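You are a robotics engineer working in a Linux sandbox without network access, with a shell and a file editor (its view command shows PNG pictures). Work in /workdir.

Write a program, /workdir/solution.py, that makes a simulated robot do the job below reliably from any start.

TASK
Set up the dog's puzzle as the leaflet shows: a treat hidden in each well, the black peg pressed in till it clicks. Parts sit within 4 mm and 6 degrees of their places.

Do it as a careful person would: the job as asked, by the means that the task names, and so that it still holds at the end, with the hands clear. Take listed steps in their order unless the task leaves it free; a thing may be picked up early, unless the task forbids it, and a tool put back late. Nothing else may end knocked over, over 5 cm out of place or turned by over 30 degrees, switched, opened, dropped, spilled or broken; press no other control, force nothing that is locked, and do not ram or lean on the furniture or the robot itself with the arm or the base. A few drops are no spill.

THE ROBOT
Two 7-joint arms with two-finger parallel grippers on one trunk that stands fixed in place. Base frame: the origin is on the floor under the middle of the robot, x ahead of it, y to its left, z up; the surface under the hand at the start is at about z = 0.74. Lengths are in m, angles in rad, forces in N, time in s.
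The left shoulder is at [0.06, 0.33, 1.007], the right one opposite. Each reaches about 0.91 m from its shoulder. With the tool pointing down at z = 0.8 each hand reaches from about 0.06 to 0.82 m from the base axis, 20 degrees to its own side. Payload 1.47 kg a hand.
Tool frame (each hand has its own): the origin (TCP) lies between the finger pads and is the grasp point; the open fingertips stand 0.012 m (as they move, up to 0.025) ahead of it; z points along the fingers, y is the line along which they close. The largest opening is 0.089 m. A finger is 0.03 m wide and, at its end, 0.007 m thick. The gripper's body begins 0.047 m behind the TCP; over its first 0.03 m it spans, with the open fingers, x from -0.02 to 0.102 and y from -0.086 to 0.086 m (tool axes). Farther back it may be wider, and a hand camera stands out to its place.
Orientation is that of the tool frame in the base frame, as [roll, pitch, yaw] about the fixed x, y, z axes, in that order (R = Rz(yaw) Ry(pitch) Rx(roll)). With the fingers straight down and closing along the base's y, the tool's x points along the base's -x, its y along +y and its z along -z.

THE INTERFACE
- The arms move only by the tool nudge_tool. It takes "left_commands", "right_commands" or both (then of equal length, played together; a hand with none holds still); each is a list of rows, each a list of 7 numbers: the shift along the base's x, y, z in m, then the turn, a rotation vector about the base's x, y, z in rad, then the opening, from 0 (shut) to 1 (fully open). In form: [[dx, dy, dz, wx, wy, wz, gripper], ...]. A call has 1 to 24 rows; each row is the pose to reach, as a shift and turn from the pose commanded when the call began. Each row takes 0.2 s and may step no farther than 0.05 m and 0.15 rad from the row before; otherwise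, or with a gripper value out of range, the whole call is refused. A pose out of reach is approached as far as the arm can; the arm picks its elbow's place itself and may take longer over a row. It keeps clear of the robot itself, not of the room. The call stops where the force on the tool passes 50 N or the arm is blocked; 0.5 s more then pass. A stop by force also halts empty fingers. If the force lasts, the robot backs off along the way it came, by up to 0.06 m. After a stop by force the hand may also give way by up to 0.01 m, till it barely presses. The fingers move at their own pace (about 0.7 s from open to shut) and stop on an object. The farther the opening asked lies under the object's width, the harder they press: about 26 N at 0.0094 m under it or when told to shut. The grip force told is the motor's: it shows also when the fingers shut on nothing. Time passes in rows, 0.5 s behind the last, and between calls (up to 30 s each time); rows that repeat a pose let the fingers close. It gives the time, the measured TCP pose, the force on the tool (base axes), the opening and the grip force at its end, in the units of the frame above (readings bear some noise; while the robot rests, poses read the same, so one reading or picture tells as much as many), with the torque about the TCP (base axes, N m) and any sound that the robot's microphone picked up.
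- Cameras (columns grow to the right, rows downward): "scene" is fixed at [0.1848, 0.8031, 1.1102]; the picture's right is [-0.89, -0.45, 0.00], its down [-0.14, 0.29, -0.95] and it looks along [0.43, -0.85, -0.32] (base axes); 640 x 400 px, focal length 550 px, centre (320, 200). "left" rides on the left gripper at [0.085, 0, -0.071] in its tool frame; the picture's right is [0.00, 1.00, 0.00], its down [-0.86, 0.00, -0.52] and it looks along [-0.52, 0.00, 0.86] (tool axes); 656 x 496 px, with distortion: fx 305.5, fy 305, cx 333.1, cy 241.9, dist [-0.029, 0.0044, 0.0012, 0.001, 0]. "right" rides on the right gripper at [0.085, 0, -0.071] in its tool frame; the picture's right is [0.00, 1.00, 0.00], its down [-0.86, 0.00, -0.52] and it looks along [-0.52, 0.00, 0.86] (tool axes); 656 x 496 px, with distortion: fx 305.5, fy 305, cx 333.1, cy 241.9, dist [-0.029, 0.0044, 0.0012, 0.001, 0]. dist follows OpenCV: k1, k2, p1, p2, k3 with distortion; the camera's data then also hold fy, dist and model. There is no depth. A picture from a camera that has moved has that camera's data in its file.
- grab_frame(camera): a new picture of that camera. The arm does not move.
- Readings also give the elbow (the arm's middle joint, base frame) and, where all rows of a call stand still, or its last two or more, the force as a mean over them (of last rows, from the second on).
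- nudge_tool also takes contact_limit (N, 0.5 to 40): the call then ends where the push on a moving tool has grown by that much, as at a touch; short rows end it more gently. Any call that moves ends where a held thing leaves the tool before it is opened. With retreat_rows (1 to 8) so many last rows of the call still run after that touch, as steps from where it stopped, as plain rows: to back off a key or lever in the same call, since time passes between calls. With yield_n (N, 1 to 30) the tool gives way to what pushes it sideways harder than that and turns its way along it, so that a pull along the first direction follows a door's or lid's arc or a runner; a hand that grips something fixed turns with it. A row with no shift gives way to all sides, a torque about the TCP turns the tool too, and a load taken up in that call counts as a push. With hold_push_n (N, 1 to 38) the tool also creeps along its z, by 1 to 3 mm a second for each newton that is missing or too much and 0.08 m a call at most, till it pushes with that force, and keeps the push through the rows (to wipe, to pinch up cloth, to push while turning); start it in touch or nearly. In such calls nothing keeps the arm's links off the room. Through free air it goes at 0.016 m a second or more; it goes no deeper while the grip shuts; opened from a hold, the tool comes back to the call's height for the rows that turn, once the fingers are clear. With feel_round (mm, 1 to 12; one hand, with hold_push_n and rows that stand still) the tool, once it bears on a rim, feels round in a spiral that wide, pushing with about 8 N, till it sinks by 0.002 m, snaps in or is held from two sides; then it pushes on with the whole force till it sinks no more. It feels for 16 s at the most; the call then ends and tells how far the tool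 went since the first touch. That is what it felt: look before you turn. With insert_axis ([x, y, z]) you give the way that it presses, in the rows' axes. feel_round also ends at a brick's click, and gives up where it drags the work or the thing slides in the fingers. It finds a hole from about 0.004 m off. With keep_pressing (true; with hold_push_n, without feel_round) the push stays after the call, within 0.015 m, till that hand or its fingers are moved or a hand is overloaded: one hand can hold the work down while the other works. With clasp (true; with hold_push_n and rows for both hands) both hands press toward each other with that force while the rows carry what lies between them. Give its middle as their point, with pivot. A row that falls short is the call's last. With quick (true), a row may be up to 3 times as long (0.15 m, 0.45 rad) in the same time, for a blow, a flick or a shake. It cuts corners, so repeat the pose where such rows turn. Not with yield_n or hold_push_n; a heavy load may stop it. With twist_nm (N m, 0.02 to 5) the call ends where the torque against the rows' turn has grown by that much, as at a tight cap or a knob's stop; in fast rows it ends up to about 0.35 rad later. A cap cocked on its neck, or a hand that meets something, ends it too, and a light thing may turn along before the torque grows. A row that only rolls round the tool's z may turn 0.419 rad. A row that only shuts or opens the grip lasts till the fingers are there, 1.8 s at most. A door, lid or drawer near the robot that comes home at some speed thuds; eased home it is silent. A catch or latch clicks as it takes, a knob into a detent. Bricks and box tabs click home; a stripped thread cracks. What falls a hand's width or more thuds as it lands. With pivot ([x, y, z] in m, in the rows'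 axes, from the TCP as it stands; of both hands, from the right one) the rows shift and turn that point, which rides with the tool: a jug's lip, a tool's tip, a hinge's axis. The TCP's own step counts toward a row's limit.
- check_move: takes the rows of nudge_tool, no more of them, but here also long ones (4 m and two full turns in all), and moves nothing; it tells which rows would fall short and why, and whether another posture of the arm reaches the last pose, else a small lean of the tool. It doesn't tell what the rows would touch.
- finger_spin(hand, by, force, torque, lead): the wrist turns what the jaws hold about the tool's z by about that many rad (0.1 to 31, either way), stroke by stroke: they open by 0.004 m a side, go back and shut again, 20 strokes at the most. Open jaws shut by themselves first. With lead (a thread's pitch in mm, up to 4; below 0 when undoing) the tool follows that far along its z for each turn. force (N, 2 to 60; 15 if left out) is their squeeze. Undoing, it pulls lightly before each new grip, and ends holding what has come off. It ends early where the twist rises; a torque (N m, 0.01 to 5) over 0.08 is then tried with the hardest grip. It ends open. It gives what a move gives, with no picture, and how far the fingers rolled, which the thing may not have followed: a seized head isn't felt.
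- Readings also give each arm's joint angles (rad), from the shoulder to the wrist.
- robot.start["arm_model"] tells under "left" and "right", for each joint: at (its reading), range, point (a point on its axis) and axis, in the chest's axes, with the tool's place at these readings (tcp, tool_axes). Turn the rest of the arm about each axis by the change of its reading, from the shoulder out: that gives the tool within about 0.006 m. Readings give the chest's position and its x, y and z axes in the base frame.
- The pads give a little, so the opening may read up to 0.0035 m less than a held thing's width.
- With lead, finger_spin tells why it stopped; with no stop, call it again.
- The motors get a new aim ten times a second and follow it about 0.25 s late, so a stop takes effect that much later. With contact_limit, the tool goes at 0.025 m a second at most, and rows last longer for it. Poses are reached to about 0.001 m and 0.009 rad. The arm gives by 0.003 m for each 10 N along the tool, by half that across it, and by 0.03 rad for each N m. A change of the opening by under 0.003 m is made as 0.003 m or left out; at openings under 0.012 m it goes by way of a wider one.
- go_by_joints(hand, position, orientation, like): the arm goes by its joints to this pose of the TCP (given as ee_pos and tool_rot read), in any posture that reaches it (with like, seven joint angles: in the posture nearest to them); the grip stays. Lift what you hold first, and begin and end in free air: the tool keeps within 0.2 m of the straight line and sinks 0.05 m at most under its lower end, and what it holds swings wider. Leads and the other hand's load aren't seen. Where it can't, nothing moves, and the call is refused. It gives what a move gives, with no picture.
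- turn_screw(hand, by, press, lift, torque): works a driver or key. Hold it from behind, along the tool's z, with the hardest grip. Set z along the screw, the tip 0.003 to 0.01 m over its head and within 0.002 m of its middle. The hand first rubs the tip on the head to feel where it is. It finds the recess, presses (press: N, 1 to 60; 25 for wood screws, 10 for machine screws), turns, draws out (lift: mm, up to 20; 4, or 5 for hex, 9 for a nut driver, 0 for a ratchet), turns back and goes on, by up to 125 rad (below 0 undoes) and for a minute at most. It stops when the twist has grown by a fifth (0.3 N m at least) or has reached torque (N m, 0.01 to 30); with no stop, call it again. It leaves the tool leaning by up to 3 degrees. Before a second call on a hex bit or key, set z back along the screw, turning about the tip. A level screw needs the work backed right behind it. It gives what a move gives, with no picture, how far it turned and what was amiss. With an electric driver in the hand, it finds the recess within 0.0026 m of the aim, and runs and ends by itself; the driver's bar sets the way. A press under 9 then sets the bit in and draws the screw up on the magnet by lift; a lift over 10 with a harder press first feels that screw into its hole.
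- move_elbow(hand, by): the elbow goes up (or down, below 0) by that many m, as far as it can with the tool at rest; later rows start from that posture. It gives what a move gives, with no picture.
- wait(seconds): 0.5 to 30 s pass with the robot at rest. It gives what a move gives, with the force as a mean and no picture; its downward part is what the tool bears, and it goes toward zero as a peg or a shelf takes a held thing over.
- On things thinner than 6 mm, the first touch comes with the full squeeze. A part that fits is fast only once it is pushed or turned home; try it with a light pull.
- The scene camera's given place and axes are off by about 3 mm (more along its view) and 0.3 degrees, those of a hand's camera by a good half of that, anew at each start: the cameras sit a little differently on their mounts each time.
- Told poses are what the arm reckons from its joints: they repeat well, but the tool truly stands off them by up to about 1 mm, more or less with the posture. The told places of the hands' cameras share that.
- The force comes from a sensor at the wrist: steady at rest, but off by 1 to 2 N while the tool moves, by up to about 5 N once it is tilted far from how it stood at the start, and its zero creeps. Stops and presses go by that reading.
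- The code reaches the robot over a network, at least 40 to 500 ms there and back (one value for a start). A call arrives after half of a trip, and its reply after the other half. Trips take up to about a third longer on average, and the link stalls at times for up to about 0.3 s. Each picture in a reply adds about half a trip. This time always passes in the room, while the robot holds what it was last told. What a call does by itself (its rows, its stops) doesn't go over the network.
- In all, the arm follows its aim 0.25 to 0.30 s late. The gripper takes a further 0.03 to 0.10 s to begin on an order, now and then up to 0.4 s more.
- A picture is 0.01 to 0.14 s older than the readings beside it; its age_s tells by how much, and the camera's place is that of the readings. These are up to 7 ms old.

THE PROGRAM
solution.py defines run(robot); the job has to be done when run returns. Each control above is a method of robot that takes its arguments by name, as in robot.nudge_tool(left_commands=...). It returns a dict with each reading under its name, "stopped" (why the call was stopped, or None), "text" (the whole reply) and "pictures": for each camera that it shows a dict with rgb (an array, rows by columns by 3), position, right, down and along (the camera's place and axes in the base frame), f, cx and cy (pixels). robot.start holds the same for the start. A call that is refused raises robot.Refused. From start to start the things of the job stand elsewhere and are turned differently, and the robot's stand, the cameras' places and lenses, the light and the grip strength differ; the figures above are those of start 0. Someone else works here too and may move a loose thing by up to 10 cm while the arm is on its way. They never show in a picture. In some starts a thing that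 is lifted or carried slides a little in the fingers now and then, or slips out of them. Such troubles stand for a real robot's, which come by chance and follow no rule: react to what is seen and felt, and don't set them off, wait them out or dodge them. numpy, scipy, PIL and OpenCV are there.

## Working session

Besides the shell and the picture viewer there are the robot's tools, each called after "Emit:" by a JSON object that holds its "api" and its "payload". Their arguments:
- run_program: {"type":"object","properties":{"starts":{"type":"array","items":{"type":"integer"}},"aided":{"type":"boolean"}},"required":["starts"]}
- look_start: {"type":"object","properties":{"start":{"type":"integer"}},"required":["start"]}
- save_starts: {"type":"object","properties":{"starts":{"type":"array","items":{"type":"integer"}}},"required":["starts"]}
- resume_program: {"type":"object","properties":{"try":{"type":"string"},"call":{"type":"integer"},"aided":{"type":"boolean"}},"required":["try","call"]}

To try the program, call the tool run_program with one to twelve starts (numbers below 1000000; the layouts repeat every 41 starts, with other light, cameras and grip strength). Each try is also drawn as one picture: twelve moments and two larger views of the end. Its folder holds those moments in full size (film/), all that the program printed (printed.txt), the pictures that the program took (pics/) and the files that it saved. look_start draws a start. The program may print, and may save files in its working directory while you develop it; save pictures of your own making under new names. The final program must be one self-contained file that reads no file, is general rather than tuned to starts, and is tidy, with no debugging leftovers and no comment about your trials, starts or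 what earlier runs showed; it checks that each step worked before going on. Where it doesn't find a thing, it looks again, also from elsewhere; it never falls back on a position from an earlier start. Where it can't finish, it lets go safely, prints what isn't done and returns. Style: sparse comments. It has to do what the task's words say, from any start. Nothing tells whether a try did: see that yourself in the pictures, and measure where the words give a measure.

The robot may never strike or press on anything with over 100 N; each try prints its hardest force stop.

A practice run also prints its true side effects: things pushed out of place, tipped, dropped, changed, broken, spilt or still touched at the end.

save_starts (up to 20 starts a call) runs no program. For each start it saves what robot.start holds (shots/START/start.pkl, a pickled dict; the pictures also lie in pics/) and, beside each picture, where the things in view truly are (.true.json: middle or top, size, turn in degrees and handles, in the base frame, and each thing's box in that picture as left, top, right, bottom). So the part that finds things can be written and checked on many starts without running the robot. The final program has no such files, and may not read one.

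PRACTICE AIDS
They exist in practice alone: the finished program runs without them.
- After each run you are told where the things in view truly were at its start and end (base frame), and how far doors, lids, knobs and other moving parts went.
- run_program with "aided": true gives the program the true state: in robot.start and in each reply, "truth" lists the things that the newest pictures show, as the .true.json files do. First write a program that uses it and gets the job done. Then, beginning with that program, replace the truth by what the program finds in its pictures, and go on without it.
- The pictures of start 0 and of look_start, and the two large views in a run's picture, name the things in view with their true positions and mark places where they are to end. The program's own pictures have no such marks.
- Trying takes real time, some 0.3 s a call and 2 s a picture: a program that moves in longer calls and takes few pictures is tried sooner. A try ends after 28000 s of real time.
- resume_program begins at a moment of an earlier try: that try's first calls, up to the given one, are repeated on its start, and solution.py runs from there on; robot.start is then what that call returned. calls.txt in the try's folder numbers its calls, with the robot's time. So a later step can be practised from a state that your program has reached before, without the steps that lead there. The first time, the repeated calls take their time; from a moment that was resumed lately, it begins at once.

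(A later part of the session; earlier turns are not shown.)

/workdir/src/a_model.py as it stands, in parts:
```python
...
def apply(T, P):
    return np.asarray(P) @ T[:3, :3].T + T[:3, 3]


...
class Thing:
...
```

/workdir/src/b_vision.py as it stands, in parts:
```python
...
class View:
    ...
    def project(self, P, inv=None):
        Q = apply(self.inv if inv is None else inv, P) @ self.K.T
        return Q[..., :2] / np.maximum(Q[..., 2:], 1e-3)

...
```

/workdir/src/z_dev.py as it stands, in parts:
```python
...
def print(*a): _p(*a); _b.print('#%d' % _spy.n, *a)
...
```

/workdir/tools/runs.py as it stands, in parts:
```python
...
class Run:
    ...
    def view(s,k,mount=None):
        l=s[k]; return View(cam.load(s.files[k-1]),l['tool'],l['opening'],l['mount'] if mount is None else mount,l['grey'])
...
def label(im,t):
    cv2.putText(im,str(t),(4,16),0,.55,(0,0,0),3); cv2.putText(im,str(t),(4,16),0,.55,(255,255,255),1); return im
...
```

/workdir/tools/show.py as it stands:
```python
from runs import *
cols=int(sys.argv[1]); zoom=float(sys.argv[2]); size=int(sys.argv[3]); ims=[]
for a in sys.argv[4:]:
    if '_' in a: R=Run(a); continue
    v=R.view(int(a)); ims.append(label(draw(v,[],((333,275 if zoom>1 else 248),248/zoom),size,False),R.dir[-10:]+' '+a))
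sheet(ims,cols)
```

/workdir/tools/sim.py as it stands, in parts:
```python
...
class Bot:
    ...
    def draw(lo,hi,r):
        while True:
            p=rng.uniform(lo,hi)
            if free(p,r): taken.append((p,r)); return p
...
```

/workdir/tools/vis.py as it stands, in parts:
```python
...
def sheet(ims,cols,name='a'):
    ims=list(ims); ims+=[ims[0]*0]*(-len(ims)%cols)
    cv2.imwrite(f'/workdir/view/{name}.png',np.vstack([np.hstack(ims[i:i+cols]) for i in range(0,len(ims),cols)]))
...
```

Emit:
{"api": "run_program", "payload": {"starts": [20,24,61,65,70,103,105,107], "aided": true}}

```text
start 20: the program ran to its end; ended at 528 s after 276 calls; force stops 0; side effects: none; picture: runs/027_start20/film.png
truly, at the start (base frame, m): puzzle board middle [0.598, -0.054, 0.763], turned -97.0 degrees; dog treat middle [0.761, 0.287, 0.752], turned -129.0 degrees; dog treat middle [0.743, 0.246, 0.752], turned -122.0 degrees; dog treat middle [0.725, 0.205, 0.752], turned -115.0 degrees; dog treat middle [0.804, 0.269, 0.752], turned -108.0 degrees; dog treat middle [0.785, 0.227, 0.752], turned -101.0 degrees; dog treat middle [0.767, 0.186, 0.752], turned -94.0 degrees; blue lid middle [0.507, 0.181, 0.759], turned 121.0 degrees; red lid middle [0.607, 0.285, 0.759], turned -42.0 degrees; yellow lid middle [0.517, 0.398, 0.759], turned 143.0 degrees; orange slider middle [0.727, -0.502, 0.757], turned -19.0 degrees; purple slider middle [0.487, -0.394, 0.757], turned -54.0 degrees; green slider middle [0.637, -0.431, 0.757], turned -53.0 degrees; locking peg middle [0.748, -0.276, 0.75], turned -74.0 degrees; cup lid middle [0.597, 0.807, 0.747], turned -90.0 degrees
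truly, at the end (base frame, m): puzzle board middle [0.598, -0.054, 0.763], turned -97.0 degrees; blue lid middle [0.536, -0.142, 0.784], turned 102.0 degrees; red lid middle [0.562, 0.046, 0.784], turned -76.0 degrees; yellow lid middle [0.548, -0.048, 0.784], turned 93.0 degrees; orange slider middle [0.65, 0.0, 0.789], turned 83.0 degrees; purple slider middle [0.644, -0.05, 0.789], turned -97.0 degrees; green slider middle [0.657, 0.05, 0.789], turned -97.0 degrees; locking peg middle [0.639, -0.087, 0.773], turned -46.0 degrees
#276 The puzzle is set up.
#276 real 1311 cpu 53

start 24: the program ran to its end; ended at 592 s after 290 calls; force stops 0; side effects: none; picture: runs/027_start24/film.png
truly, at the start (base frame, m): puzzle board middle [0.499, -0.03, 0.763], turned 12.0 degrees; dog treat middle [0.67, 0.311, 0.752], turned -122.0 degrees; dog treat middle [0.656, 0.268, 0.752], turned -115.0 degrees; dog treat middle [0.643, 0.225, 0.752], turned -108.0 degrees; dog treat middle [0.714, 0.297, 0.752], turned -101.0 degrees; dog treat middle [0.7, 0.254, 0.752], turned -94.0 degrees; dog treat middle [0.687, 0.211, 0.752], turned -87.0 degrees; blue lid middle [0.799, 0.284, 0.759], turned -29.0 degrees; red lid middle [0.812, 0.38, 0.759], turned -126.0 degrees; yellow lid middle [0.673, 0.409, 0.759], turned -71.0 degrees; orange slider middle [0.791, -0.398, 0.757], turned -87.0 degrees; purple slider middle [0.746, -0.184, 0.757], turned -41.0 degrees; green slider middle [0.616, -0.317, 0.757], turned 11.0 degrees; locking peg middle [0.633, -0.407, 0.75], turned 6.0 degrees; treat dish middle [0.678, 0.261, 0.746], turned -107.0 degrees; peg block middle [0.707, -0.273, 0.749], turned -90.0 degrees
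truly, at the end (base frame, m): puzzle board middle [0.499, -0.03, 0.763], turned 12.0 degrees; blue lid middle [0.603, -0.06, 0.784], turned -51.0 degrees; red lid middle [0.416, -0.098, 0.784], turned 147.0 degrees; yellow lid middle [0.509, -0.079, 0.784], turned -131.0 degrees; orange slider middle [0.433, 0.002, 0.789], turned 11.0 degrees; purple slider middle [0.482, 0.012, 0.789], turned 11.0 degrees; green slider middle [0.384, -0.009, 0.789], turned 11.0 degrees; locking peg middle [0.517, 0.019, 0.773], turned 7.0 degrees
#65 Trying again: the treat is not where it was
#290 The puzzle is set up.
#290 real 1458 cpu 50

start 61: the program ran to its end; ended at 588 s after 293 calls; force stops 0; side effects: none; picture: runs/027_start61/film.png
truly, at the start (base frame, m): puzzle board middle [0.598, -0.054, 0.763], turned -97.0 degrees; dog treat middle [0.761, 0.287, 0.752], turned -129.0 degrees; dog treat middle [0.743, 0.246, 0.752], turned -122.0 degrees; dog treat middle [0.725, 0.205, 0.752], turned -115.0 degrees; dog treat middle [0.804, 0.269, 0.752], turned -108.0 degrees; dog treat middle [0.785, 0.227, 0.752], turned -101.0 degrees; dog treat middle [0.767, 0.186, 0.752], turned -94.0 degrees; blue lid middle [0.507, 0.181, 0.759], turned 121.0 degrees; red lid middle [0.607, 0.285, 0.759], turned -42.0 degrees; yellow lid middle [0.517, 0.398, 0.759], turned 143.0 degrees; orange slider middle [0.727, -0.502, 0.757], turned -19.0 degrees; purple slider middle [0.487, -0.394, 0.757], turned -54.0 degrees; green slider middle [0.637, -0.431, 0.757], turned -53.0 degrees; locking peg middle [0.748, -0.276, 0.75], turned -74.0 degrees; peg block middle [0.707, -0.323, 0.749], turned -90.0 degrees
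truly, at the end (base frame, m): puzzle board middle [0.598, -0.054, 0.763], turned -97.0 degrees; blue lid middle [0.536, -0.142, 0.784], turned 101.0 degrees; red lid middle [0.56, 0.046, 0.784], turned -77.0 degrees; yellow lid middle [0.548, -0.048, 0.784], turned 93.0 degrees; orange slider middle [0.65, 0.001, 0.789], turned 83.0 degrees; purple slider middle [0.645, -0.051, 0.789], turned -97.0 degrees; green slider middle [0.657, 0.05, 0.789], turned -97.0 degrees; locking peg middle [0.639, -0.087, 0.773], turned -75.0 degrees; peg block middle [0.707, -0.323, 0.749], turned -90.0 degrees
#59 Trying again: the fingers did not close on the treat
#164 Trying again: the peg has swung round in the fingers
#293 The puzzle is set up.
#293 real 1440 cpu 60

start 65: the program ran to its end; ended at 585 s after 297 calls; force stops 0; side effects: none; picture: runs/027_start65/film.png
truly, at the start (base frame, m): puzzle board middle [0.499, -0.03, 0.763], turned 12.0 degrees; dog treat middle [0.669, 0.311, 0.752], turned -122.0 degrees; dog treat middle [0.656, 0.268, 0.752], turned -115.0 degrees; dog treat middle [0.643, 0.225, 0.752], turned -108.0 degrees; dog treat middle [0.713, 0.297, 0.752], turned -101.0 degrees; dog treat middle [0.7, 0.254, 0.752], turned -94.0 degrees; dog treat middle [0.687, 0.211, 0.752], turned -87.0 degrees; blue lid middle [0.799, 0.284, 0.759], turned -29.0 degrees; red lid middle [0.812, 0.381, 0.759], turned -126.0 degrees; yellow lid middle [0.673, 0.409, 0.759], turned -71.0 degrees; orange slider middle [0.791, -0.397, 0.757], turned -87.0 degrees; purple slider middle [0.746, -0.184, 0.757], turned -41.0 degrees; green slider middle [0.616, -0.316, 0.757], turned 11.0 degrees; locking peg middle [0.634, -0.407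, 0.75], turned 6.0 degrees; peg block middle [0.707, -0.273, 0.749], turned -90.0 degrees
truly, at the end (base frame, m): puzzle board middle [0.498, -0.03, 0.763], turned 12.0 degrees; blue lid middle [0.6, -0.06, 0.784], turned -54.0 degrees; red lid middle [0.415, -0.099, 0.784], turned 147.0 degrees; yellow lid middle [0.507, -0.08, 0.784], turned -123.0 degrees; orange slider middle [0.429, 0.002, 0.789], turned 12.0 degrees; purple slider middle [0.48, 0.012, 0.789], turned 12.0 degrees; green slider middle [0.38, -0.008, 0.789], turned 12.0 degrees; locking peg middle [0.515, 0.019, 0.773], turned 10.0 degrees
#70 Trying again: the treat slipped out of the fingers
#149 Trying again: the purple slider is not where it was
#297 The puzzle is set up.
#297 real 1487 cpu 52

start 70: the program ran to its end; ended at 600 s after 296 calls; force stops 0; side effects: none; picture: runs/027_start70/film.png
truly, at the start (base frame, m): puzzle board middle [0.542, -0.228, 0.763], turned 93.0 degrees; dog treat middle [0.66, 0.3, 0.752], turned -103.0 degrees; dog treat middle [0.662, 0.255, 0.752], turned -96.0 degrees; dog treat middle [0.663, 0.21, 0.752], turned -89.0 degrees; dog treat middle [0.706, 0.302, 0.752], turned -82.0 degrees; dog treat middle [0.708, 0.257, 0.752], turned -75.0 degrees; dog treat middle [0.709, 0.212, 0.752], turned -68.0 degrees; blue lid middle [0.763, 0.047, 0.759], turned 101.0 degrees; red lid middle [0.521, 0.144, 0.759], turned -51.0 degrees; yellow lid middle [0.651, 0.434, 0.759], turned -81.0 degrees; orange slider middle [0.754, -0.202, 0.757], turned 11.0 degrees; purple slider middle [0.716, -0.51, 0.757], turned -75.0 degrees; green slider middle [0.608, -0.463, 0.757], turned -20.0 degrees; locking peg middle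 [0.702, -0.03, 0.75], turned 152.0 degrees; treat dish middle [0.685, 0.256, 0.746], turned -88.0 degrees
truly, at the end (base frame, m): puzzle board middle [0.542, -0.228, 0.763], turned 93.0 degrees; dog treat middle [0.598, -0.32, 0.755], turned 179.0 degrees; blue lid middle [0.588, -0.131, 0.784], turned 80.0 degrees; red lid middle [0.597, -0.32, 0.784], turned -96.0 degrees; yellow lid middle [0.592, -0.225, 0.784], turned -94.0 degrees; orange slider middle [0.5, -0.29, 0.789], turned 93.0 degrees; purple slider middle [0.498, -0.239, 0.789], turned -87.0 degrees; green slider middle [0.504, -0.341, 0.789], turned -88.0 degrees; locking peg middle [0.496, -0.203, 0.773], turned 128.0 degrees; peg block middle [0.707, -0.323, 0.749], turned -90.0 degrees
#228 Trying again: the fingers did not close on the treat
#296 The puzzle is set up.
#296 real 1532 cpu 65

start 103: the program ran to its end; ended at 594 s after 283 calls; force stops 0; side effects: none; picture: runs/027_start103/film.png
truly, at the start (base frame, m): puzzle board middle [0.503, -0.055, 0.763], turned -51.0 degrees; dog treat middle [0.728, 0.266, 0.752], turned -81.0 degrees; dog treat middle [0.746, 0.225, 0.752], turned -74.0 degrees; dog treat middle [0.764, 0.184, 0.752], turned -67.0 degrees; dog treat middle [0.77, 0.285, 0.752], turned -60.0 degrees; dog treat middle [0.788, 0.244, 0.752], turned -53.0 degrees; dog treat middle [0.806, 0.202, 0.752], turned -46.0 degrees; blue lid middle [0.494, 0.185, 0.759], turned -127.0 degrees; red lid middle [0.643, 0.297, 0.759], turned -3.0 degrees; yellow lid middle [0.646, 0.408, 0.759], turned -74.0 degrees; orange slider middle [0.739, -0.104, 0.757], turned -29.0 degrees; purple slider middle [0.652, -0.52, 0.757], turned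 165.0 degrees; green slider middle [0.55, -0.497, 0.757], turned 120.0 degrees; locking peg middle [0.54, -0.372, 0.75], turned 17.0 degrees; peg block middle [0.707, -0.323, 0.749], turned -90.0 degrees
truly, at the end (base frame, m): puzzle board middle [0.503, -0.055, 0.763], turned -51.0 degrees; blue lid middle [0.523, -0.16, 0.784], turned -148.0 degrees; red lid middle [0.404, -0.013, 0.784], turned -52.0 degrees; yellow lid middle [0.463, -0.087, 0.784], turned -125.0 degrees; orange slider middle [0.501, 0.02, 0.789], turned -51.0 degrees; purple slider middle [0.534, -0.021, 0.789], turned 129.0 degrees; green slider middle [0.469, 0.059, 0.789], turned 129.0 degrees; locking peg middle [0.555, -0.048, 0.773], turned -79.0 degrees; peg block middle [0.707, -0.323, 0.749], turned -90.0 degrees
#123 Trying again: the fingers did not close on the purple slider
#283 The puzzle is set up.
#283 real 1462 cpu 48

start 105: the program ran to its end; ended at 587 s after 297 calls; force stops 0; side effects: none; picture: runs/027_start105/film.png
truly, at the start (base frame, m): puzzle board middle [0.49, -0.1, 0.763], turned -30.0 degrees; dog treat middle [0.657, 0.238, 0.752], turned -98.0 degrees; dog treat middle [0.662, 0.193, 0.752], turned -91.0 degrees; dog treat middle [0.668, 0.148, 0.752], turned -84.0 degrees; dog treat middle [0.703, 0.243, 0.752], turned -77.0 degrees; dog treat middle [0.708, 0.198, 0.752], turned -70.0 degrees; dog treat middle [0.713, 0.154, 0.752], turned -63.0 degrees; blue lid middle [0.719, -0.114, 0.759], turned 52.0 degrees; red lid middle [0.845, 0.206, 0.759], turned 39.0 degrees; yellow lid middle [0.426, 0.175, 0.759], turned 144.0 degrees; orange slider middle [0.799, -0.491, 0.757], turned -36.0 degrees; purple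 slider middle [0.634, -0.305, 0.757], turned -94.0 degrees; green slider middle [0.517, -0.515, 0.757], turned -103.0 degrees; locking peg middle [0.77, -0.306, 0.75], turned -111.0 degrees; treat dish middle [0.685, 0.196, 0.746], turned -83.0 degrees; peg block middle [0.707, -0.373, 0.749], turned -90.0 degrees
truly, at the end (base frame, m): puzzle board middle [0.489, -0.1, 0.763], turned -30.0 degrees; blue lid middle [0.546, -0.191, 0.784], turned 54.0 degrees; red lid middle [0.382, -0.096, 0.784], turned -86.0 degrees; yellow lid middle [0.464, -0.144, 0.784], turned 114.0 degrees; orange slider middle [0.459, -0.032, 0.789], turned -30.0 degrees; purple slider middle [0.504, -0.058, 0.789], turned -30.0 degrees; green slider middle [0.416, -0.007, 0.789], turned -30.0 degrees; locking peg middle [0.535, -0.075, 0.773], turned -112.0 degrees; peg block middle [0.707, -0.373, 0.749], turned -90.0 degrees
#297 The puzzle is set up.
#297 real 1494 cpu 51

start 107: the program ran to its end; ended at 594 s after 319 calls; force stops 0; side effects: none; picture: runs/027_start107/film.png
truly, at the start (base frame, m): puzzle board middle [0.705, -0.096, 0.763], turned -91.0 degrees; dog treat middle [0.71, 0.282, 0.752], turned -83.0 degrees; dog treat middle [0.727, 0.24, 0.752], turned -76.0 degrees; dog treat middle [0.743, 0.198, 0.752], turned -69.0 degrees; dog treat middle [0.753, 0.299, 0.752], turned -62.0 degrees; dog treat middle [0.769, 0.257, 0.752], turned -55.0 degrees; dog treat middle [0.786, 0.215, 0.752], turned -48.0 degrees; blue lid middle [0.549, -0.02, 0.759], turned -57.0 degrees; red lid middle [0.496, 0.296, 0.759], turned 74.0 degrees; yellow lid middle [0.523, 0.217, 0.759], turned 90.0 degrees; orange slider middle [0.743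, -0.525, 0.757], turned 91.0 degrees; purple slider middle [0.477, -0.436, 0.757], turned 70.0 degrees; green slider middle [0.533, -0.279, 0.757], turned 74.0 degrees; locking peg middle [0.573, -0.466, 0.75], turned -120.0 degrees; treat dish middle [0.748, 0.248, 0.746], turned -68.0 degrees; peg block middle [0.707, -0.323, 0.749], turned -90.0 degrees
truly, at the end (base frame, m): puzzle board middle [0.705, -0.096, 0.763], turned -91.0 degrees; blue lid middle [0.652, -0.191, 0.784], turned -78.0 degrees; red lid middle [0.656, 0.0, 0.784], turned 54.0 degrees; yellow lid middle [0.655, -0.095, 0.784], turned 45.0 degrees; orange slider middle [0.752, -0.037, 0.789], turned 89.0 degrees; purple slider middle [0.75, -0.087, 0.789], turned 88.0 degrees; green slider middle [0.753, 0.013, 0.789], turned 89.0 degrees; locking peg middle [0.749, -0.125, 0.773], turned -150.0 degrees; peg block middle [0.707, -0.323, 0.749], turned -90.0 degrees
#241 Trying again: the fingers did not close on the treat
#319 The puzzle is set up.
#319 real 1517 cpu 63
```

View /workdir/runs/027_start70/film.png

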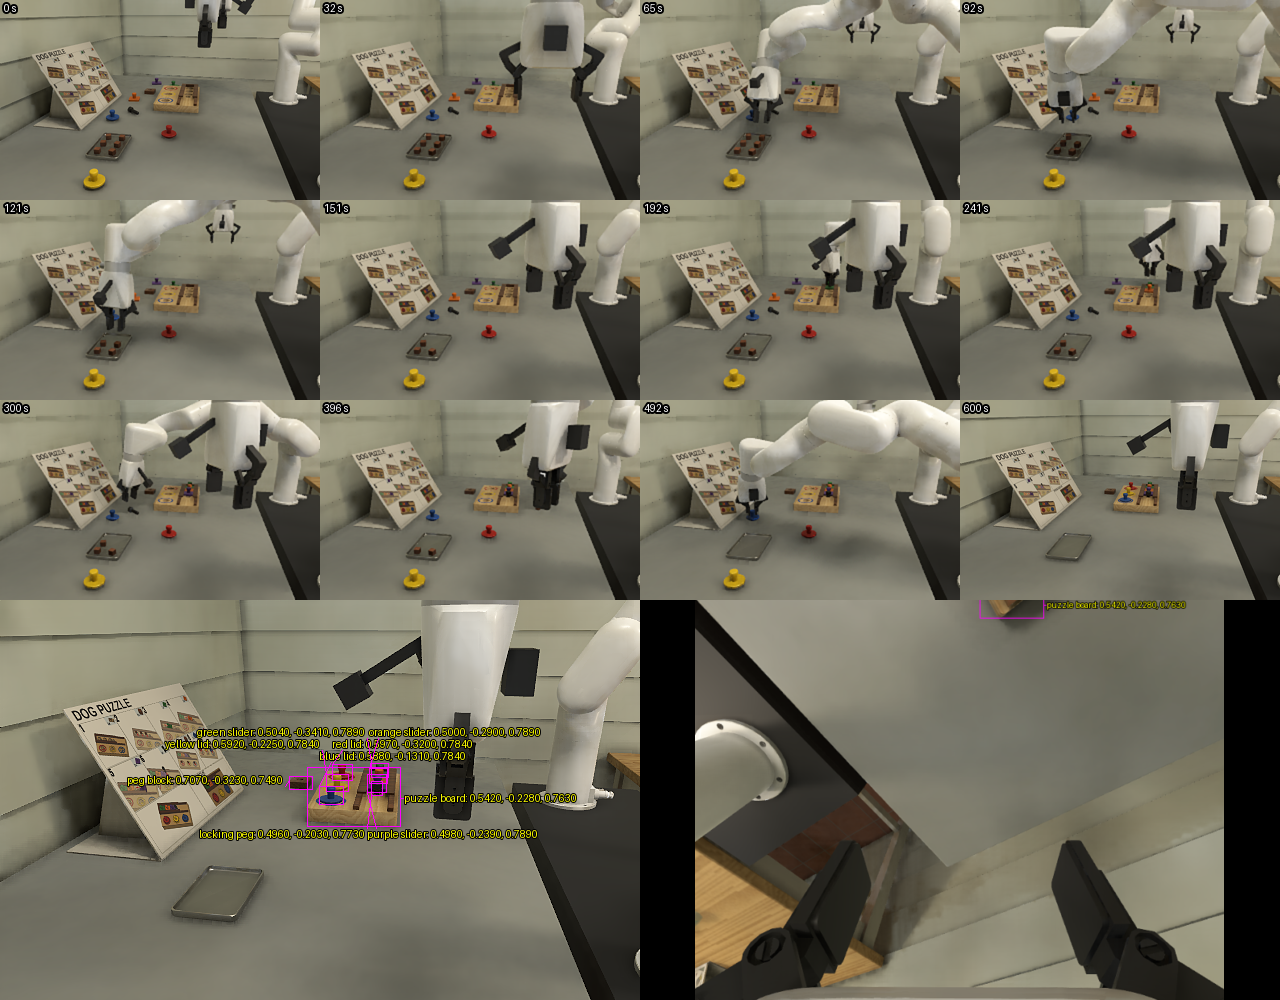

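```bash
cd /workdir/tools; cat bystanders.py; python bystanders.py '027_*'; ls ../runs/027_start70 ../runs/027_start70/film
```

```text
from runs import *
for d in sorted(glob.glob('/workdir/runs/'+sys.argv[1])):
    if not os.path.exists(d+'/looks.pkl'): continue
    R=Run(os.path.basename(d)); seen={}
    for k,l in enumerate(R.L,1):
        for t in l['truth'] or []: seen.setdefault(t['name'],[]).append((k,*t['centre'],t['yaw'],t['tilt']))
    out=[]
    for n,s in seen.items():
        if any(w in n for w in ('slider','lid','dog treat','locking')) and 'cup' not in n: continue
        s=np.array(s); dd=norm(s[:,1:4]-s[0,1:4])*1000
        if dd.max()>1.5 or 'leaf' in n: out.append('%s %.0fmm%s last %d/%d'%(n,dd.max(),' at look %d'%s[np.argmax(dd>1.5),0] if dd.max()>1.5 else '',s[-1,0],len(R.L)))
    print(os.path.basename(d),'; '.join(out))
027_start103 leaflet 0mm last 59/61
027_start105 leaflet 0mm last 57/62
027_start107 leaflet 0mm last 70/70
027_start20 leaflet 0mm last 57/59
027_start24 leaflet 0mm last 61/63
027_start61 leaflet 0mm last 66/68
027_start65 leaflet 0mm last 62/64
027_start70 leaflet 0mm last 63/64
../runs/027_start70:
calls.txt
film
film.png
log.txt
looks.pkl
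pics
printed.txt
solution.py

../runs/027_start70/film:
00_0s.png
01_32s.png
02_65s.png
03_92s.png
04_121s.png
05_151s.png
06_192s.png
07_241s.png
08_300s.png
09_396s.png
10_492s.png
11_600s.png
```

```bash
cd /workdir/tools; python show.py 3 2.2 420 027_start70 62 63 64; python - <<'EOF'
from runs import *
R=Run('027_start70')
for k in range(52,65):
    l=R.L[k-1]; print(k,l['chain'],[ (t['name'],t['centre']) for t in l['truth'] if 'treat' in t['name'] and 'dish' not in t['name']])
EOF
```

```text
52 view_of<check_well [('dog treat', [0.591, -0.227, 0.755]), ('dog treat', [0.494, -0.238, 0.755]), ('dog treat', [0.502, -0.343, 0.755]), ('dog treat', [0.588, -0.131, 0.755]), ('dog treat', [0.598, -0.32, 0.755]), ('dog treat', [0.501, -0.289, 0.755])]
53 take<bring [('dog treat', [0.591, -0.227, 0.755]), ('dog treat', [0.494, -0.238, 0.755]), ('dog treat', [0.502, -0.343, 0.755]), ('dog treat', [0.588, -0.131, 0.755]), ('dog treat', [0.598, -0.32, 0.755]), ('dog treat', [0.501, -0.289, 0.755])]
54 hover<set_down [('dog treat', [0.591, -0.227, 0.755]), ('dog treat', [0.494, -0.238, 0.755]), ('dog treat', [0.502, -0.343, 0.755]), ('dog treat', [0.588, -0.131, 0.755]), ('dog treat', [0.598, -0.32, 0.755]), ('dog treat', [0.501, -0.289, 0.755])]
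55 cover<next_step [('dog treat', [0.591, -0.227, 0.755]), ('dog treat', [0.494, -0.238, 0.755]), ('dog treat', [0.502, -0.343, 0.755]), ('dog treat', [0.588, -0.131, 0.755]), ('dog treat', [0.598, -0.32, 0.755]), ('dog treat', [0.501, -0.289, 0.755])]
56 take<bring [('dog treat', [0.591, -0.227, 0.755]), ('dog treat', [0.494, -0.238, 0.755]), ('dog treat', [0.502, -0.343, 0.755]), ('dog treat', [0.588, -0.131, 0.755]), ('dog treat', [0.598, -0.32, 0.755]), ('dog treat', [0.501, -0.289, 0.755])]
57 hover<set_down [('dog treat', [0.591, -0.227, 0.755]), ('dog treat', [0.494, -0.238, 0.755]), ('dog treat', [0.502, -0.343, 0.755]), ('dog treat', [0.588, -0.131, 0.755]), ('dog treat', [0.598, -0.32, 0.755]), ('dog treat', [0.501, -0.289, 0.755])]
58 cover<next_step [('dog treat', [0.591, -0.227, 0.755]), ('dog treat', [0.494, -0.238, 0.755]), ('dog treat', [0.502, -0.343, 0.755]), ('dog treat', [0.588, -0.131, 0.755]), ('dog treat', [0.598, -0.32, 0.755]), ('dog treat', [0.501, -0.289, 0.755])]
59 take<bring [('dog treat', [0.591, -0.227, 0.755]), ('dog treat', [0.494, -0.238, 0.755]), ('dog treat', [0.502, -0.343, 0.755]), ('dog treat', [0.588, -0.131, 0.755]), ('dog treat', [0.598, -0.32, 0.755]), ('dog treat', [0.501, -0.289, 0.755])]
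60 hover<set_down [('dog treat', [0.591, -0.227, 0.755]), ('dog treat', [0.494, -0.238, 0.755]), ('dog treat', [0.502, -0.343, 0.755]), ('dog treat', [0.588, -0.131, 0.755]), ('dog treat', [0.598, -0.32, 0.755]), ('dog treat', [0.501, -0.289, 0.755])]
61 cover<next_step [('dog treat', [0.591, -0.227, 0.755]), ('dog treat', [0.494, -0.238, 0.755]), ('dog treat', [0.502, -0.343, 0.755]), ('dog treat', [0.588, -0.131, 0.755]), ('dog treat', [0.598, -0.32, 0.755]), ('dog treat', [0.501, -0.289, 0.755])]
62 view_of<inspect [('dog treat', [0.591, -0.227, 0.755]), ('dog treat', [0.494, -0.238, 0.755]), ('dog treat', [0.502, -0.343, 0.755]), ('dog treat', [0.588, -0.131, 0.755]), ('dog treat', [0.598, -0.32, 0.755]), ('dog treat', [0.501, -0.289, 0.755])]
63 view_of<inspect [('dog treat', [0.591, -0.227, 0.755]), ('dog treat', [0.494, -0.238, 0.755]), ('dog treat', [0.502, -0.343, 0.755]), ('dog treat', [0.588, -0.131, 0.755]), ('dog treat', [0.598, -0.32, 0.755]), ('dog treat', [0.501, -0.289, 0.755])]
64 view_of<inspect [('dog treat', [0.591, -0.227, 0.755]), ('dog treat', [0.494, -0.238, 0.755]), ('dog treat', [0.502, -0.343, 0.755]), ('dog treat', [0.588, -0.131, 0.755]), ('dog treat', [0.598, -0.32, 0.755]), ('dog treat', [0.501, -0.289, 0.755])]
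```

View /workdir/view/a.png

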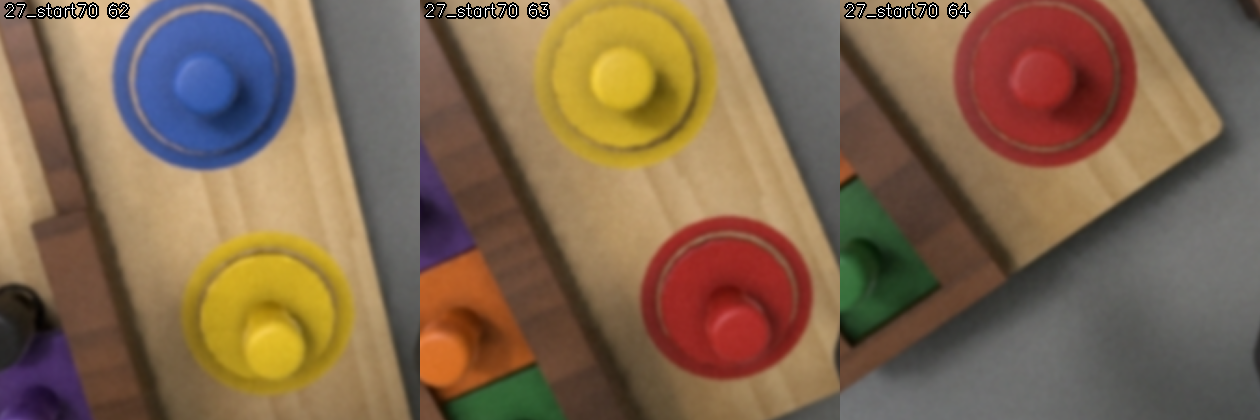

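```bash
cd /workdir; for s in 61 107 70 103; do echo == $s; grep -B9 -A14 "^Trying" runs/027_start$s/log.txt | grep -v "^#[0-9]* t[0-9]* . \(go\|park\|view_of\|swing\)" | grep -v track_board | cut -c1-200; done
```

```text
== 61
    holds_treat True orange <1.01>
    count_treats ['orange', 'purple'] 4
    plan left treat cost 1.67 [0.74 0.25 0.78 1.04 0.   0.  ]
#55 t112 l take<bring  [745.1 246.1 825.7] F [0.1, -0.1, 0.0] op 26.8/0  
#56 LOOK 17 left take<bring
    sight True [0.95] treat [744.21 246.04 751.74] yaw -31.9 lean 0.0 | err [ 1.21  0.04 -0.26] yaw -122.0 tilt 0
#57 t114 l take<bring  [744.2 246.1 799.2] F [-0.2, -0.2, 0.0] op 26.8/0  
#58 t116 l take<bring {'contact_limit': 4} [743.8 245.8 775.5] F [-0.2, -0.1, 0.0] op 26.8/0  
#59 t117 l grip<take  [743.8 245.8 775.6] F [-0.1, 0.1, 0.0] op 12.8/0  
Trying again: the fingers did not close on the treat
#60 t120 l rise<back_off  [744.  245.6 860.1] F [-0.2, -0.1, 0.0] op 12.8/0  
#62 LOOK 18 left view_of<count_treats
    count_treats ['orange', 'purple'] 4
#64 LOOK 19 left view_of<examine
#66 LOOK 20 left view_of<examine
#68 LOOK 21 left view_of<examine
    examine True [0.92] treat [736.98 217.51 751.84] yaw 156.7 lean 0.0 | err [ 0.98  0.51 -0.16] yaw -113.0 tilt 0
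    plan left treat cost 1.79 [0.74 0.22 0.78 1.16 0.   0.  ]
#69 t139 l take<bring  [737.1 217.6 825.3] F [-0.2, -0.1, -0.3] op 26.5/0  
#70 LOOK 22 left take<bring
--
#158 t328 r take<bring  [ 765.6 -268.2  820.4] F [-0.3, 0.1, -0.3] op 38.0/0  
#159 LOOK 37 right take<bring
    sight True [0.40] peg [ 749.83 -279.65  749.81] yaw 34.2 lean 82.5 | err [ 1.83 -3.65 -0.19] yaw -74.0 tilt 82
#160 t331 r take<bring  [ 765.9 -268.9  793. ] F [0.3, 0.0, -0.3] op 38.0/0  
#161 t333 r take<bring {'contact_limit': 4} [ 766.3 -268.4  770.5] F [-0.1, 0.1, -0.3] op 38.0/0  
#162 t334 r grip<take  [ 766.4 -268.5  770.5] F [0.4, -0.2, -0.3] op 24.8/28  
#163 t336 r bring<lock {'contact_limit': 8} [ 766.3 -268.4  800.4] F [0.0, -0.1, -0.2] op 24.8/28  
#164 LOOK 38 right bring<lock
    sight_load FAILED (0.57) [0.88]
Trying again: the peg has swung round in the fingers
#165 t340 r hover<set_down  [ 573.4 -265.5  815.7] F [0.5, -0.1, -0.3] op 24.8/28  
#166 LOOK 39 right hover<set_down
    sight_load (0.40) grip [-9.59  0.28 15.14] axis [ 0.91  0.   -0.42] peg [ 555.18 -283.86  791.54] yaw 44.6 lean 63.0 | err [  1.18  -2.86 -11.46] yaw -35.0 tilt 98
#167 t343 r set_down<back_off  [ 574.2 -264.7  789. ] F [0.2, -0.1, -0.1] op 24.8/28  
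#168 t344 r set_down<back_off {'contact_limit': 4} [ 574.2 -264.7  779.8] F [0.2, -0.2, -0.1] op 24.8/28  
#169 t346 r grip<release  [ 574.2 -264.7  779.9] F [0.3, 0.1, -0.2] op 32.0/0  
#170 t348 r rise<release  [ 574.6 -265.3  840.7] F [0.1, 0.1, -0.1] op 32.0/0  
#171 t349 r rise<back_off  [ 574.3 -265.1  860.5] F [0.5, -0.1, -0.2] op 32.0/0  
#173 LOOK 40 right view_of<locate
#175 LOOK 41 right view_of<examine
#177 LOOK 42 right view_of<examine
== 107
    holds_treat True yellow <0.67>
    count_treats ['blue', 'green', 'orange', 'purple', 'yellow'] 1
    plan left treat cost 0.65 [0.75 0.3  0.78 0.49 0.   0.  ]
#237 t444 l take<bring  [751.9 299.9 826. ] F [-0.7, -0.2, 0.6] op 27.5/0  
#238 LOOK 51 left take<bring
    sight True [0.93] treat [751.79 299.24 751.36] yaw 27.5 lean 0.0 | err [-1.21  0.24 -0.64] yaw -62.0 tilt 0
#239 t445 l take<bring  [751.9 298.7 798. ] F [-0.8, -0.1, 0.5] op 27.5/0  
#240 t447 l take<bring {'contact_limit': 4} [751.9 299.1 776.5] F [-0.6, -0.4, 0.4] op 27.5/0  
#241 t449 l grip<take  [751.9 299.4 776.5] F [-0.7, -0.3, 0.5] op 12.4/0  
Trying again: the fingers did not close on the treat
#242 t451 l rise<back_off  [751.7 299.  859.8] F [-0.4, -0.2, 0.3] op 12.4/0  
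#244 LOOK 52 left view_of<count_treats
    count_treats ['blue', 'green', 'orange', 'purple', 'yellow'] 1
#246 LOOK 53 left view_of<examine
#248 LOOK 54 left view_of<examine
#250 LOOK 55 left view_of<examine
    examine True [0.84] treat [734.83 239.52 751.43] yaw -156.8 lean 0.0 | err [-0.17  0.52 -0.57] yaw -66.0 tilt 0
    plan left treat cost 0.97 [0.73 0.24 0.78 0.41 0.   0.  ]
#251 t468 l take<bring  [734.6 239.5 825.5] F [-0.7, -0.2, -0.1] op 26.7/0  
#252 LOOK 56 left take<bring
== 70
    holds_treat True yellow <1.66>
    count_treats ['green', 'orange', 'purple', 'red', 'yellow'] 1
    plan left treat cost 0.71 [ 0.71  0.3   0.78 -1.44  0.    0.  ]
#224 t448 l take<bring  [706.6 300.8 826.1] F [0.0, -0.1, -0.2] op 27.2/0  
#225 LOOK 48 left take<bring
    sight True [0.92] treat [706.31 301.05 751.92] yaw 8.0 lean 0.0 | err [ 0.31 -0.95 -0.08] yaw -82.0 tilt 0
#226 t450 l take<bring  [706.7 301.4 798.7] F [-0.2, -0.3, -0.3] op 27.2/0  
#227 t452 l take<bring {'contact_limit': 4} [706.4 300.6 776.8] F [-0.2, -0.1, 0.2] op 27.2/0  
#228 t453 l grip<take  [706.4 300.7 776.9] F [-0.1, -0.1, 0.2] op 12.4/0  
Trying again: the fingers did not close on the treat
#229 t456 l rise<back_off  [706.6 300.9 859.9] F [0.3, -0.1, 0.0] op 12.4/0  
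#231 LOOK 49 left view_of<count_treats
    count_treats ['green', 'orange', 'purple', 'red', 'yellow'] 1
    plan left treat cost 0.65 [ 0.67  0.25  0.78 -1.52  0.    0.  ]
#232 t462 l take<bring  [665.3 251.4 826.2] F [0.1, 0.0, -0.1] op 26.9/0  
#233 LOOK 50 left take<bring
    sight True [0.82] treat [665.46 251.95 751.89] yaw 2.7 lean 0.0 | err [-0.54 -1.05 -0.11] yaw -87.0 tilt 0
#234 t463 l take<bring  [665.1 251.9 798.2] F [0.1, -0.4, 0.4] op 26.9/0  
#235 t465 l take<bring {'contact_limit': 4} [665.5 252.  776. ] F [0.2, -0.4, -0.2] op 26.9/0  
#236 t467 l grip<take  [665.6 252.1 776. ] F [0.3, -0.3, -0.2] op 16.3/8  
#237 t469 l bring<fill {'contact_limit': 8} [665.8 252.1 805.8] F [0.2, -0.4, -0.2] op 16.3/8  
#238 t473 l hover<set_down  [ 586.3 -130.5  830.4] F [-0.1, -0.2, -1.0] op 16.3/8  
#239 LOOK 51 left hover<set_down
== 103
    sight True [0.99] orange slider [500.42  19.5  789.11] yaw -51.2 lean 0.0 | err [-0.58 -0.5   0.11] yaw -51.0 tilt 0
    plan right purple slider cost 0.82 [ 0.65 -0.52  0.78  1.31  0.    0.  ]
#119 t252 r take<bring  [ 653.  -520.9  829.9] F [0.0, 0.1, 0.3] op 41.5/0  [ 0.03  0.71 -0.46  1.5   0.35  1.01 -1.83]
#120 LOOK 28 right take<bring
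    sight True [0.96] purple slider [ 651.84 -520.55  756.37] yaw -15.0 lean 0.0 | err [-0.16 -0.55 -0.63] yaw 165.0 tilt 0
#121 t254 r take<bring  [ 652.4 -520.4  802.7] F [0.2, 0.2, 0.1] op 41.5/0  
#122 t256 r take<bring {'contact_limit': 4} [ 652.2 -519.7  780.2] F [0.2, 0.1, 0.0] op 41.5/0  
#123 t258 r grip<take  [ 652.2 -519.8  780.2] F [0.2, 0.1, 0.1] op 0.0/23  
Trying again: the fingers did not close on the purple slider
#124 t260 r rise<back_off  [ 651.8 -519.8  860.8] F [0.2, 0.2, 0.0] op 0.0/22  [ 0.04  0.67 -0.47  1.48  0.32  1.07 -1.8 ]
#127 LOOK 29 right view_of<locate
#129 LOOK 30 right view_of<examine
#131 LOOK 31 right view_of<examine
#133 LOOK 32 right view_of<examine
    examine True [0.96] purple slider [ 705.15 -488.59  757.06] yaw 160.4 lean 0.0 | err [0.15 0.41 0.06] yaw 161.0 tilt 0
    plan right purple slider cost 0.55 [ 0.71 -0.49  0.78  0.79  0.    0.  ]
#134 t284 r take<bring  [ 704.8 -489.   830.2] F [0.4, 0.2, 0.1] op 42.2/0  
#135 LOOK 33 right take<bring
```

```bash
cd /workdir/tools; cat runs.py; grep -n "peg" ../runs/027_start61/log.txt | cut -c1-200 | head -30; grep -n "peg" ../runs/027_start20/log.txt | cut -c1-200 | head; python - <<'EOF'
from runs import *
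R=Run('027_start61'); ims=[]
for k in (37,38,39):
    v=R.view(k); l=R.L[k-1]
    peg=Thing('peg','peg','black'); T=dict(R.L[k]['things'])['peg'] if k==37 else dict(l['things'])['peg']
    c=v.project(apply(T,peg.middle))
    ims.append(label(draw(v,[],(c,110),400,False),str(k))); ims.append(label(draw(v,[(peg,T)],(c,110),400,True),str(k)))
sheet(ims,2)
EOF
```

```text
from vis import *
import pickle
class Run:
    def __init__(s,name):
        s.dir='/workdir/runs/'+name; s.L=pickle.load(open(s.dir+'/looks.pkl','rb'))
        s.files=[f[:-4] for f in sorted(glob.glob(s.dir+'/pics/*.png'),key=lambda f:int(os.path.basename(f).split('_')[0])) if '/000_' not in f]
    def __getitem__(s,k): return s.L[k-1]
    def view(s,k,mount=None):
        l=s[k]; return View(cam.load(s.files[k-1]),l['tool'],l['opening'],l['mount'] if mount is None else mount,l['grey'])
    def thing(s,k,name):
        kind={'board':'board','peg':'peg','treat':'treat','peg block':'block'}.get(name,name.split()[-1])
        t=Thing(name,kind,{'board':'timber','peg':'black','treat':'brown','block':'brown'}.get(kind,name.split()[0])); t.T=dict(s[k]['things'])[name]; return t
    def truth(s,k,name):
        name={'board':'puzzle board','treat':'dog treat','peg':'locking peg'}.get(name,name)
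        return [t for t in s[k]['truth'] if t['name']==name]
def label(im,t):
    cv2.putText(im,str(t),(4,16),0,.55,(0,0,0),3); cv2.putText(im,str(t),(4,16),0,.55,(255,255,255),1); return im
def scene(R,k):
    S=Scene(); d=R[k]['things']
    for t in [S.board,S.leaflet,S.block,*S.parts]: t.T=dict(d).get(t.name)
    for t in S.parts:
        if t.T is not None: S.record(t,t.T)
    return S
def vw(R,k,S):
    v=R.view(k); v.wood=v.mask(S.board.solid()); return v
def err(R,k,t):
    u=R.truth(k,t.name)
    if t.T is None or not u: return None
    u=min(u,key=lambda u:norm(t.centre-u['centre']))
    return '%s lean %.1f true %s'%((t.centre-u['centre'])*1000, np.degrees(lean(t.T)), u['tilt'])
34:      0.87 peg block [ 709.51 -322.33  748.71] yaw 0.4 lean 0.0 | err [ 2.51  0.67 -0.29] yaw -90.0 tilt 0
41:      0.74 peg [ 748.79 -276.38  749.76] yaw 24.7 lean 82.5 | err [ 0.79 -0.38 -0.24] yaw -74.0 tilt 82
229:    plan None peg cost inf None
231:    plan right peg cost 6.30 [ 0.77 -0.27  0.77  0.43  0.35  0.  ]
234:    sight True [0.40] peg [ 749.83 -279.65  749.81] yaw 34.2 lean 82.5 | err [ 1.83 -3.65 -0.19] yaw -74.0 tilt 82
241:Trying again: the peg has swung round in the fingers
244:    sight_load (0.40) grip [-9.59  0.28 15.14] axis [ 0.91  0.   -0.42] peg [ 555.18 -283.86  791.54] yaw 44.6 lean 63.0 | err [  1.18  -2.86 -11.46] yaw -35.0 tilt 98
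258:    examine True [0.77] peg [ 545.08 -292.23  750.04] yaw 41.6 lean 82.5 | err [-0.92 -1.23  0.04] yaw -62.0 tilt 82
259:    plan right peg cost 4.97 [ 0.56 -0.28  0.77 -2.42  0.74  0.  ]
263:    sight True [0.50] peg [ 545.12 -292.65  749.42] yaw 41.3 lean 82.5 | err [-0.88 -1.65 -0.58] yaw -62.0 tilt 82
269:    sight_load (0.58) grip [-7.6  -0.21 16.52] axis [-0.65  0.01 -0.76] peg [ 546.25 -292.88  781.43] yaw 41.2 lean 82.6 | err [ 0.25 -0.88  0.43] yaw -63.0 tilt 83
272:    sight_load (0.33) grip [-7.22 -0.14 16.42] axis [-0.64  0.01 -0.76] peg [639.63 -87.74 824.51] yaw 80.2 lean 0.1 | err [-0.37 -0.74  0.51] yaw -74.0 tilt 0
278:#194 t400 r view_of<peg_in_hole  [599.4 -60.7 860.9] F [-0.3, 0.1, 0.2] op 88.7/0  
279:#195 LOOK 47 right view_of<peg_in_hole
281:    peg_in_hole True [0.87] peg [639.34 -88.12 783.26] yaw -97.2 lean 0.0 | err [ 0.34 -1.12 -7.74] yaw -75.0 tilt 1
36:      0.77 peg block [ 705.24 -323.81  748.69] yaw -3.9 lean 0.0 | err [-1.76 -0.81 -0.31] yaw -90.0 tilt 0
43:      0.64 peg [ 746.48 -274.56  749.8 ] yaw 27.7 lean 82.5 | err [-1.52  1.44 -0.2 ] yaw -74.0 tilt 82
212:    plan None peg cost inf None
214:    plan right peg cost 6.49 [ 0.76 -0.27  0.77  0.46  0.35  0.  ]
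217:    sight True [0.55] peg [ 746.61 -275.46  749.28] yaw 25.3 lean 82.5 | err [-1.39  0.54 -0.72] yaw -74.0 tilt 82
223:    sight_load (0.38) grip [-6.96 -0.1  16.79] axis [ 0.98 -0.    0.22] peg [ 745.89 -275.21  780.14] yaw 25.2 lean 83.0 | err [-2.11 -0.21  0.14] yaw -74.0 tilt 82
226:    sight_load (0.42) grip [-6.03  0.55 17.32] axis [ 0.98 -0.01  0.22] peg [ 539.2  -301.65  784.85] yaw -89.4 lean 82.4 | err [-0.8   0.35 -0.15] yaw 170.0 tilt 82
231:    plan right peg cost 5.31 [ 0.54 -0.32  0.77  1.58  0.74  0.  ]
235:    sight True [0.79] peg [ 544.16 -299.97  749.01] yaw -82.0 lean 82.6 | err [-0.84  0.03 -0.99] yaw 162.0 tilt 82
241:    sight_load (0.53) grip [-6.91 -0.58 17.09] axis [-0.65  0.01 -0.76] peg [ 543.5  -300.07  781.03] yaw -81.9 lean 82.8 | err [-0.5  -0.07  0.03] yaw 151.0 tilt 82
```

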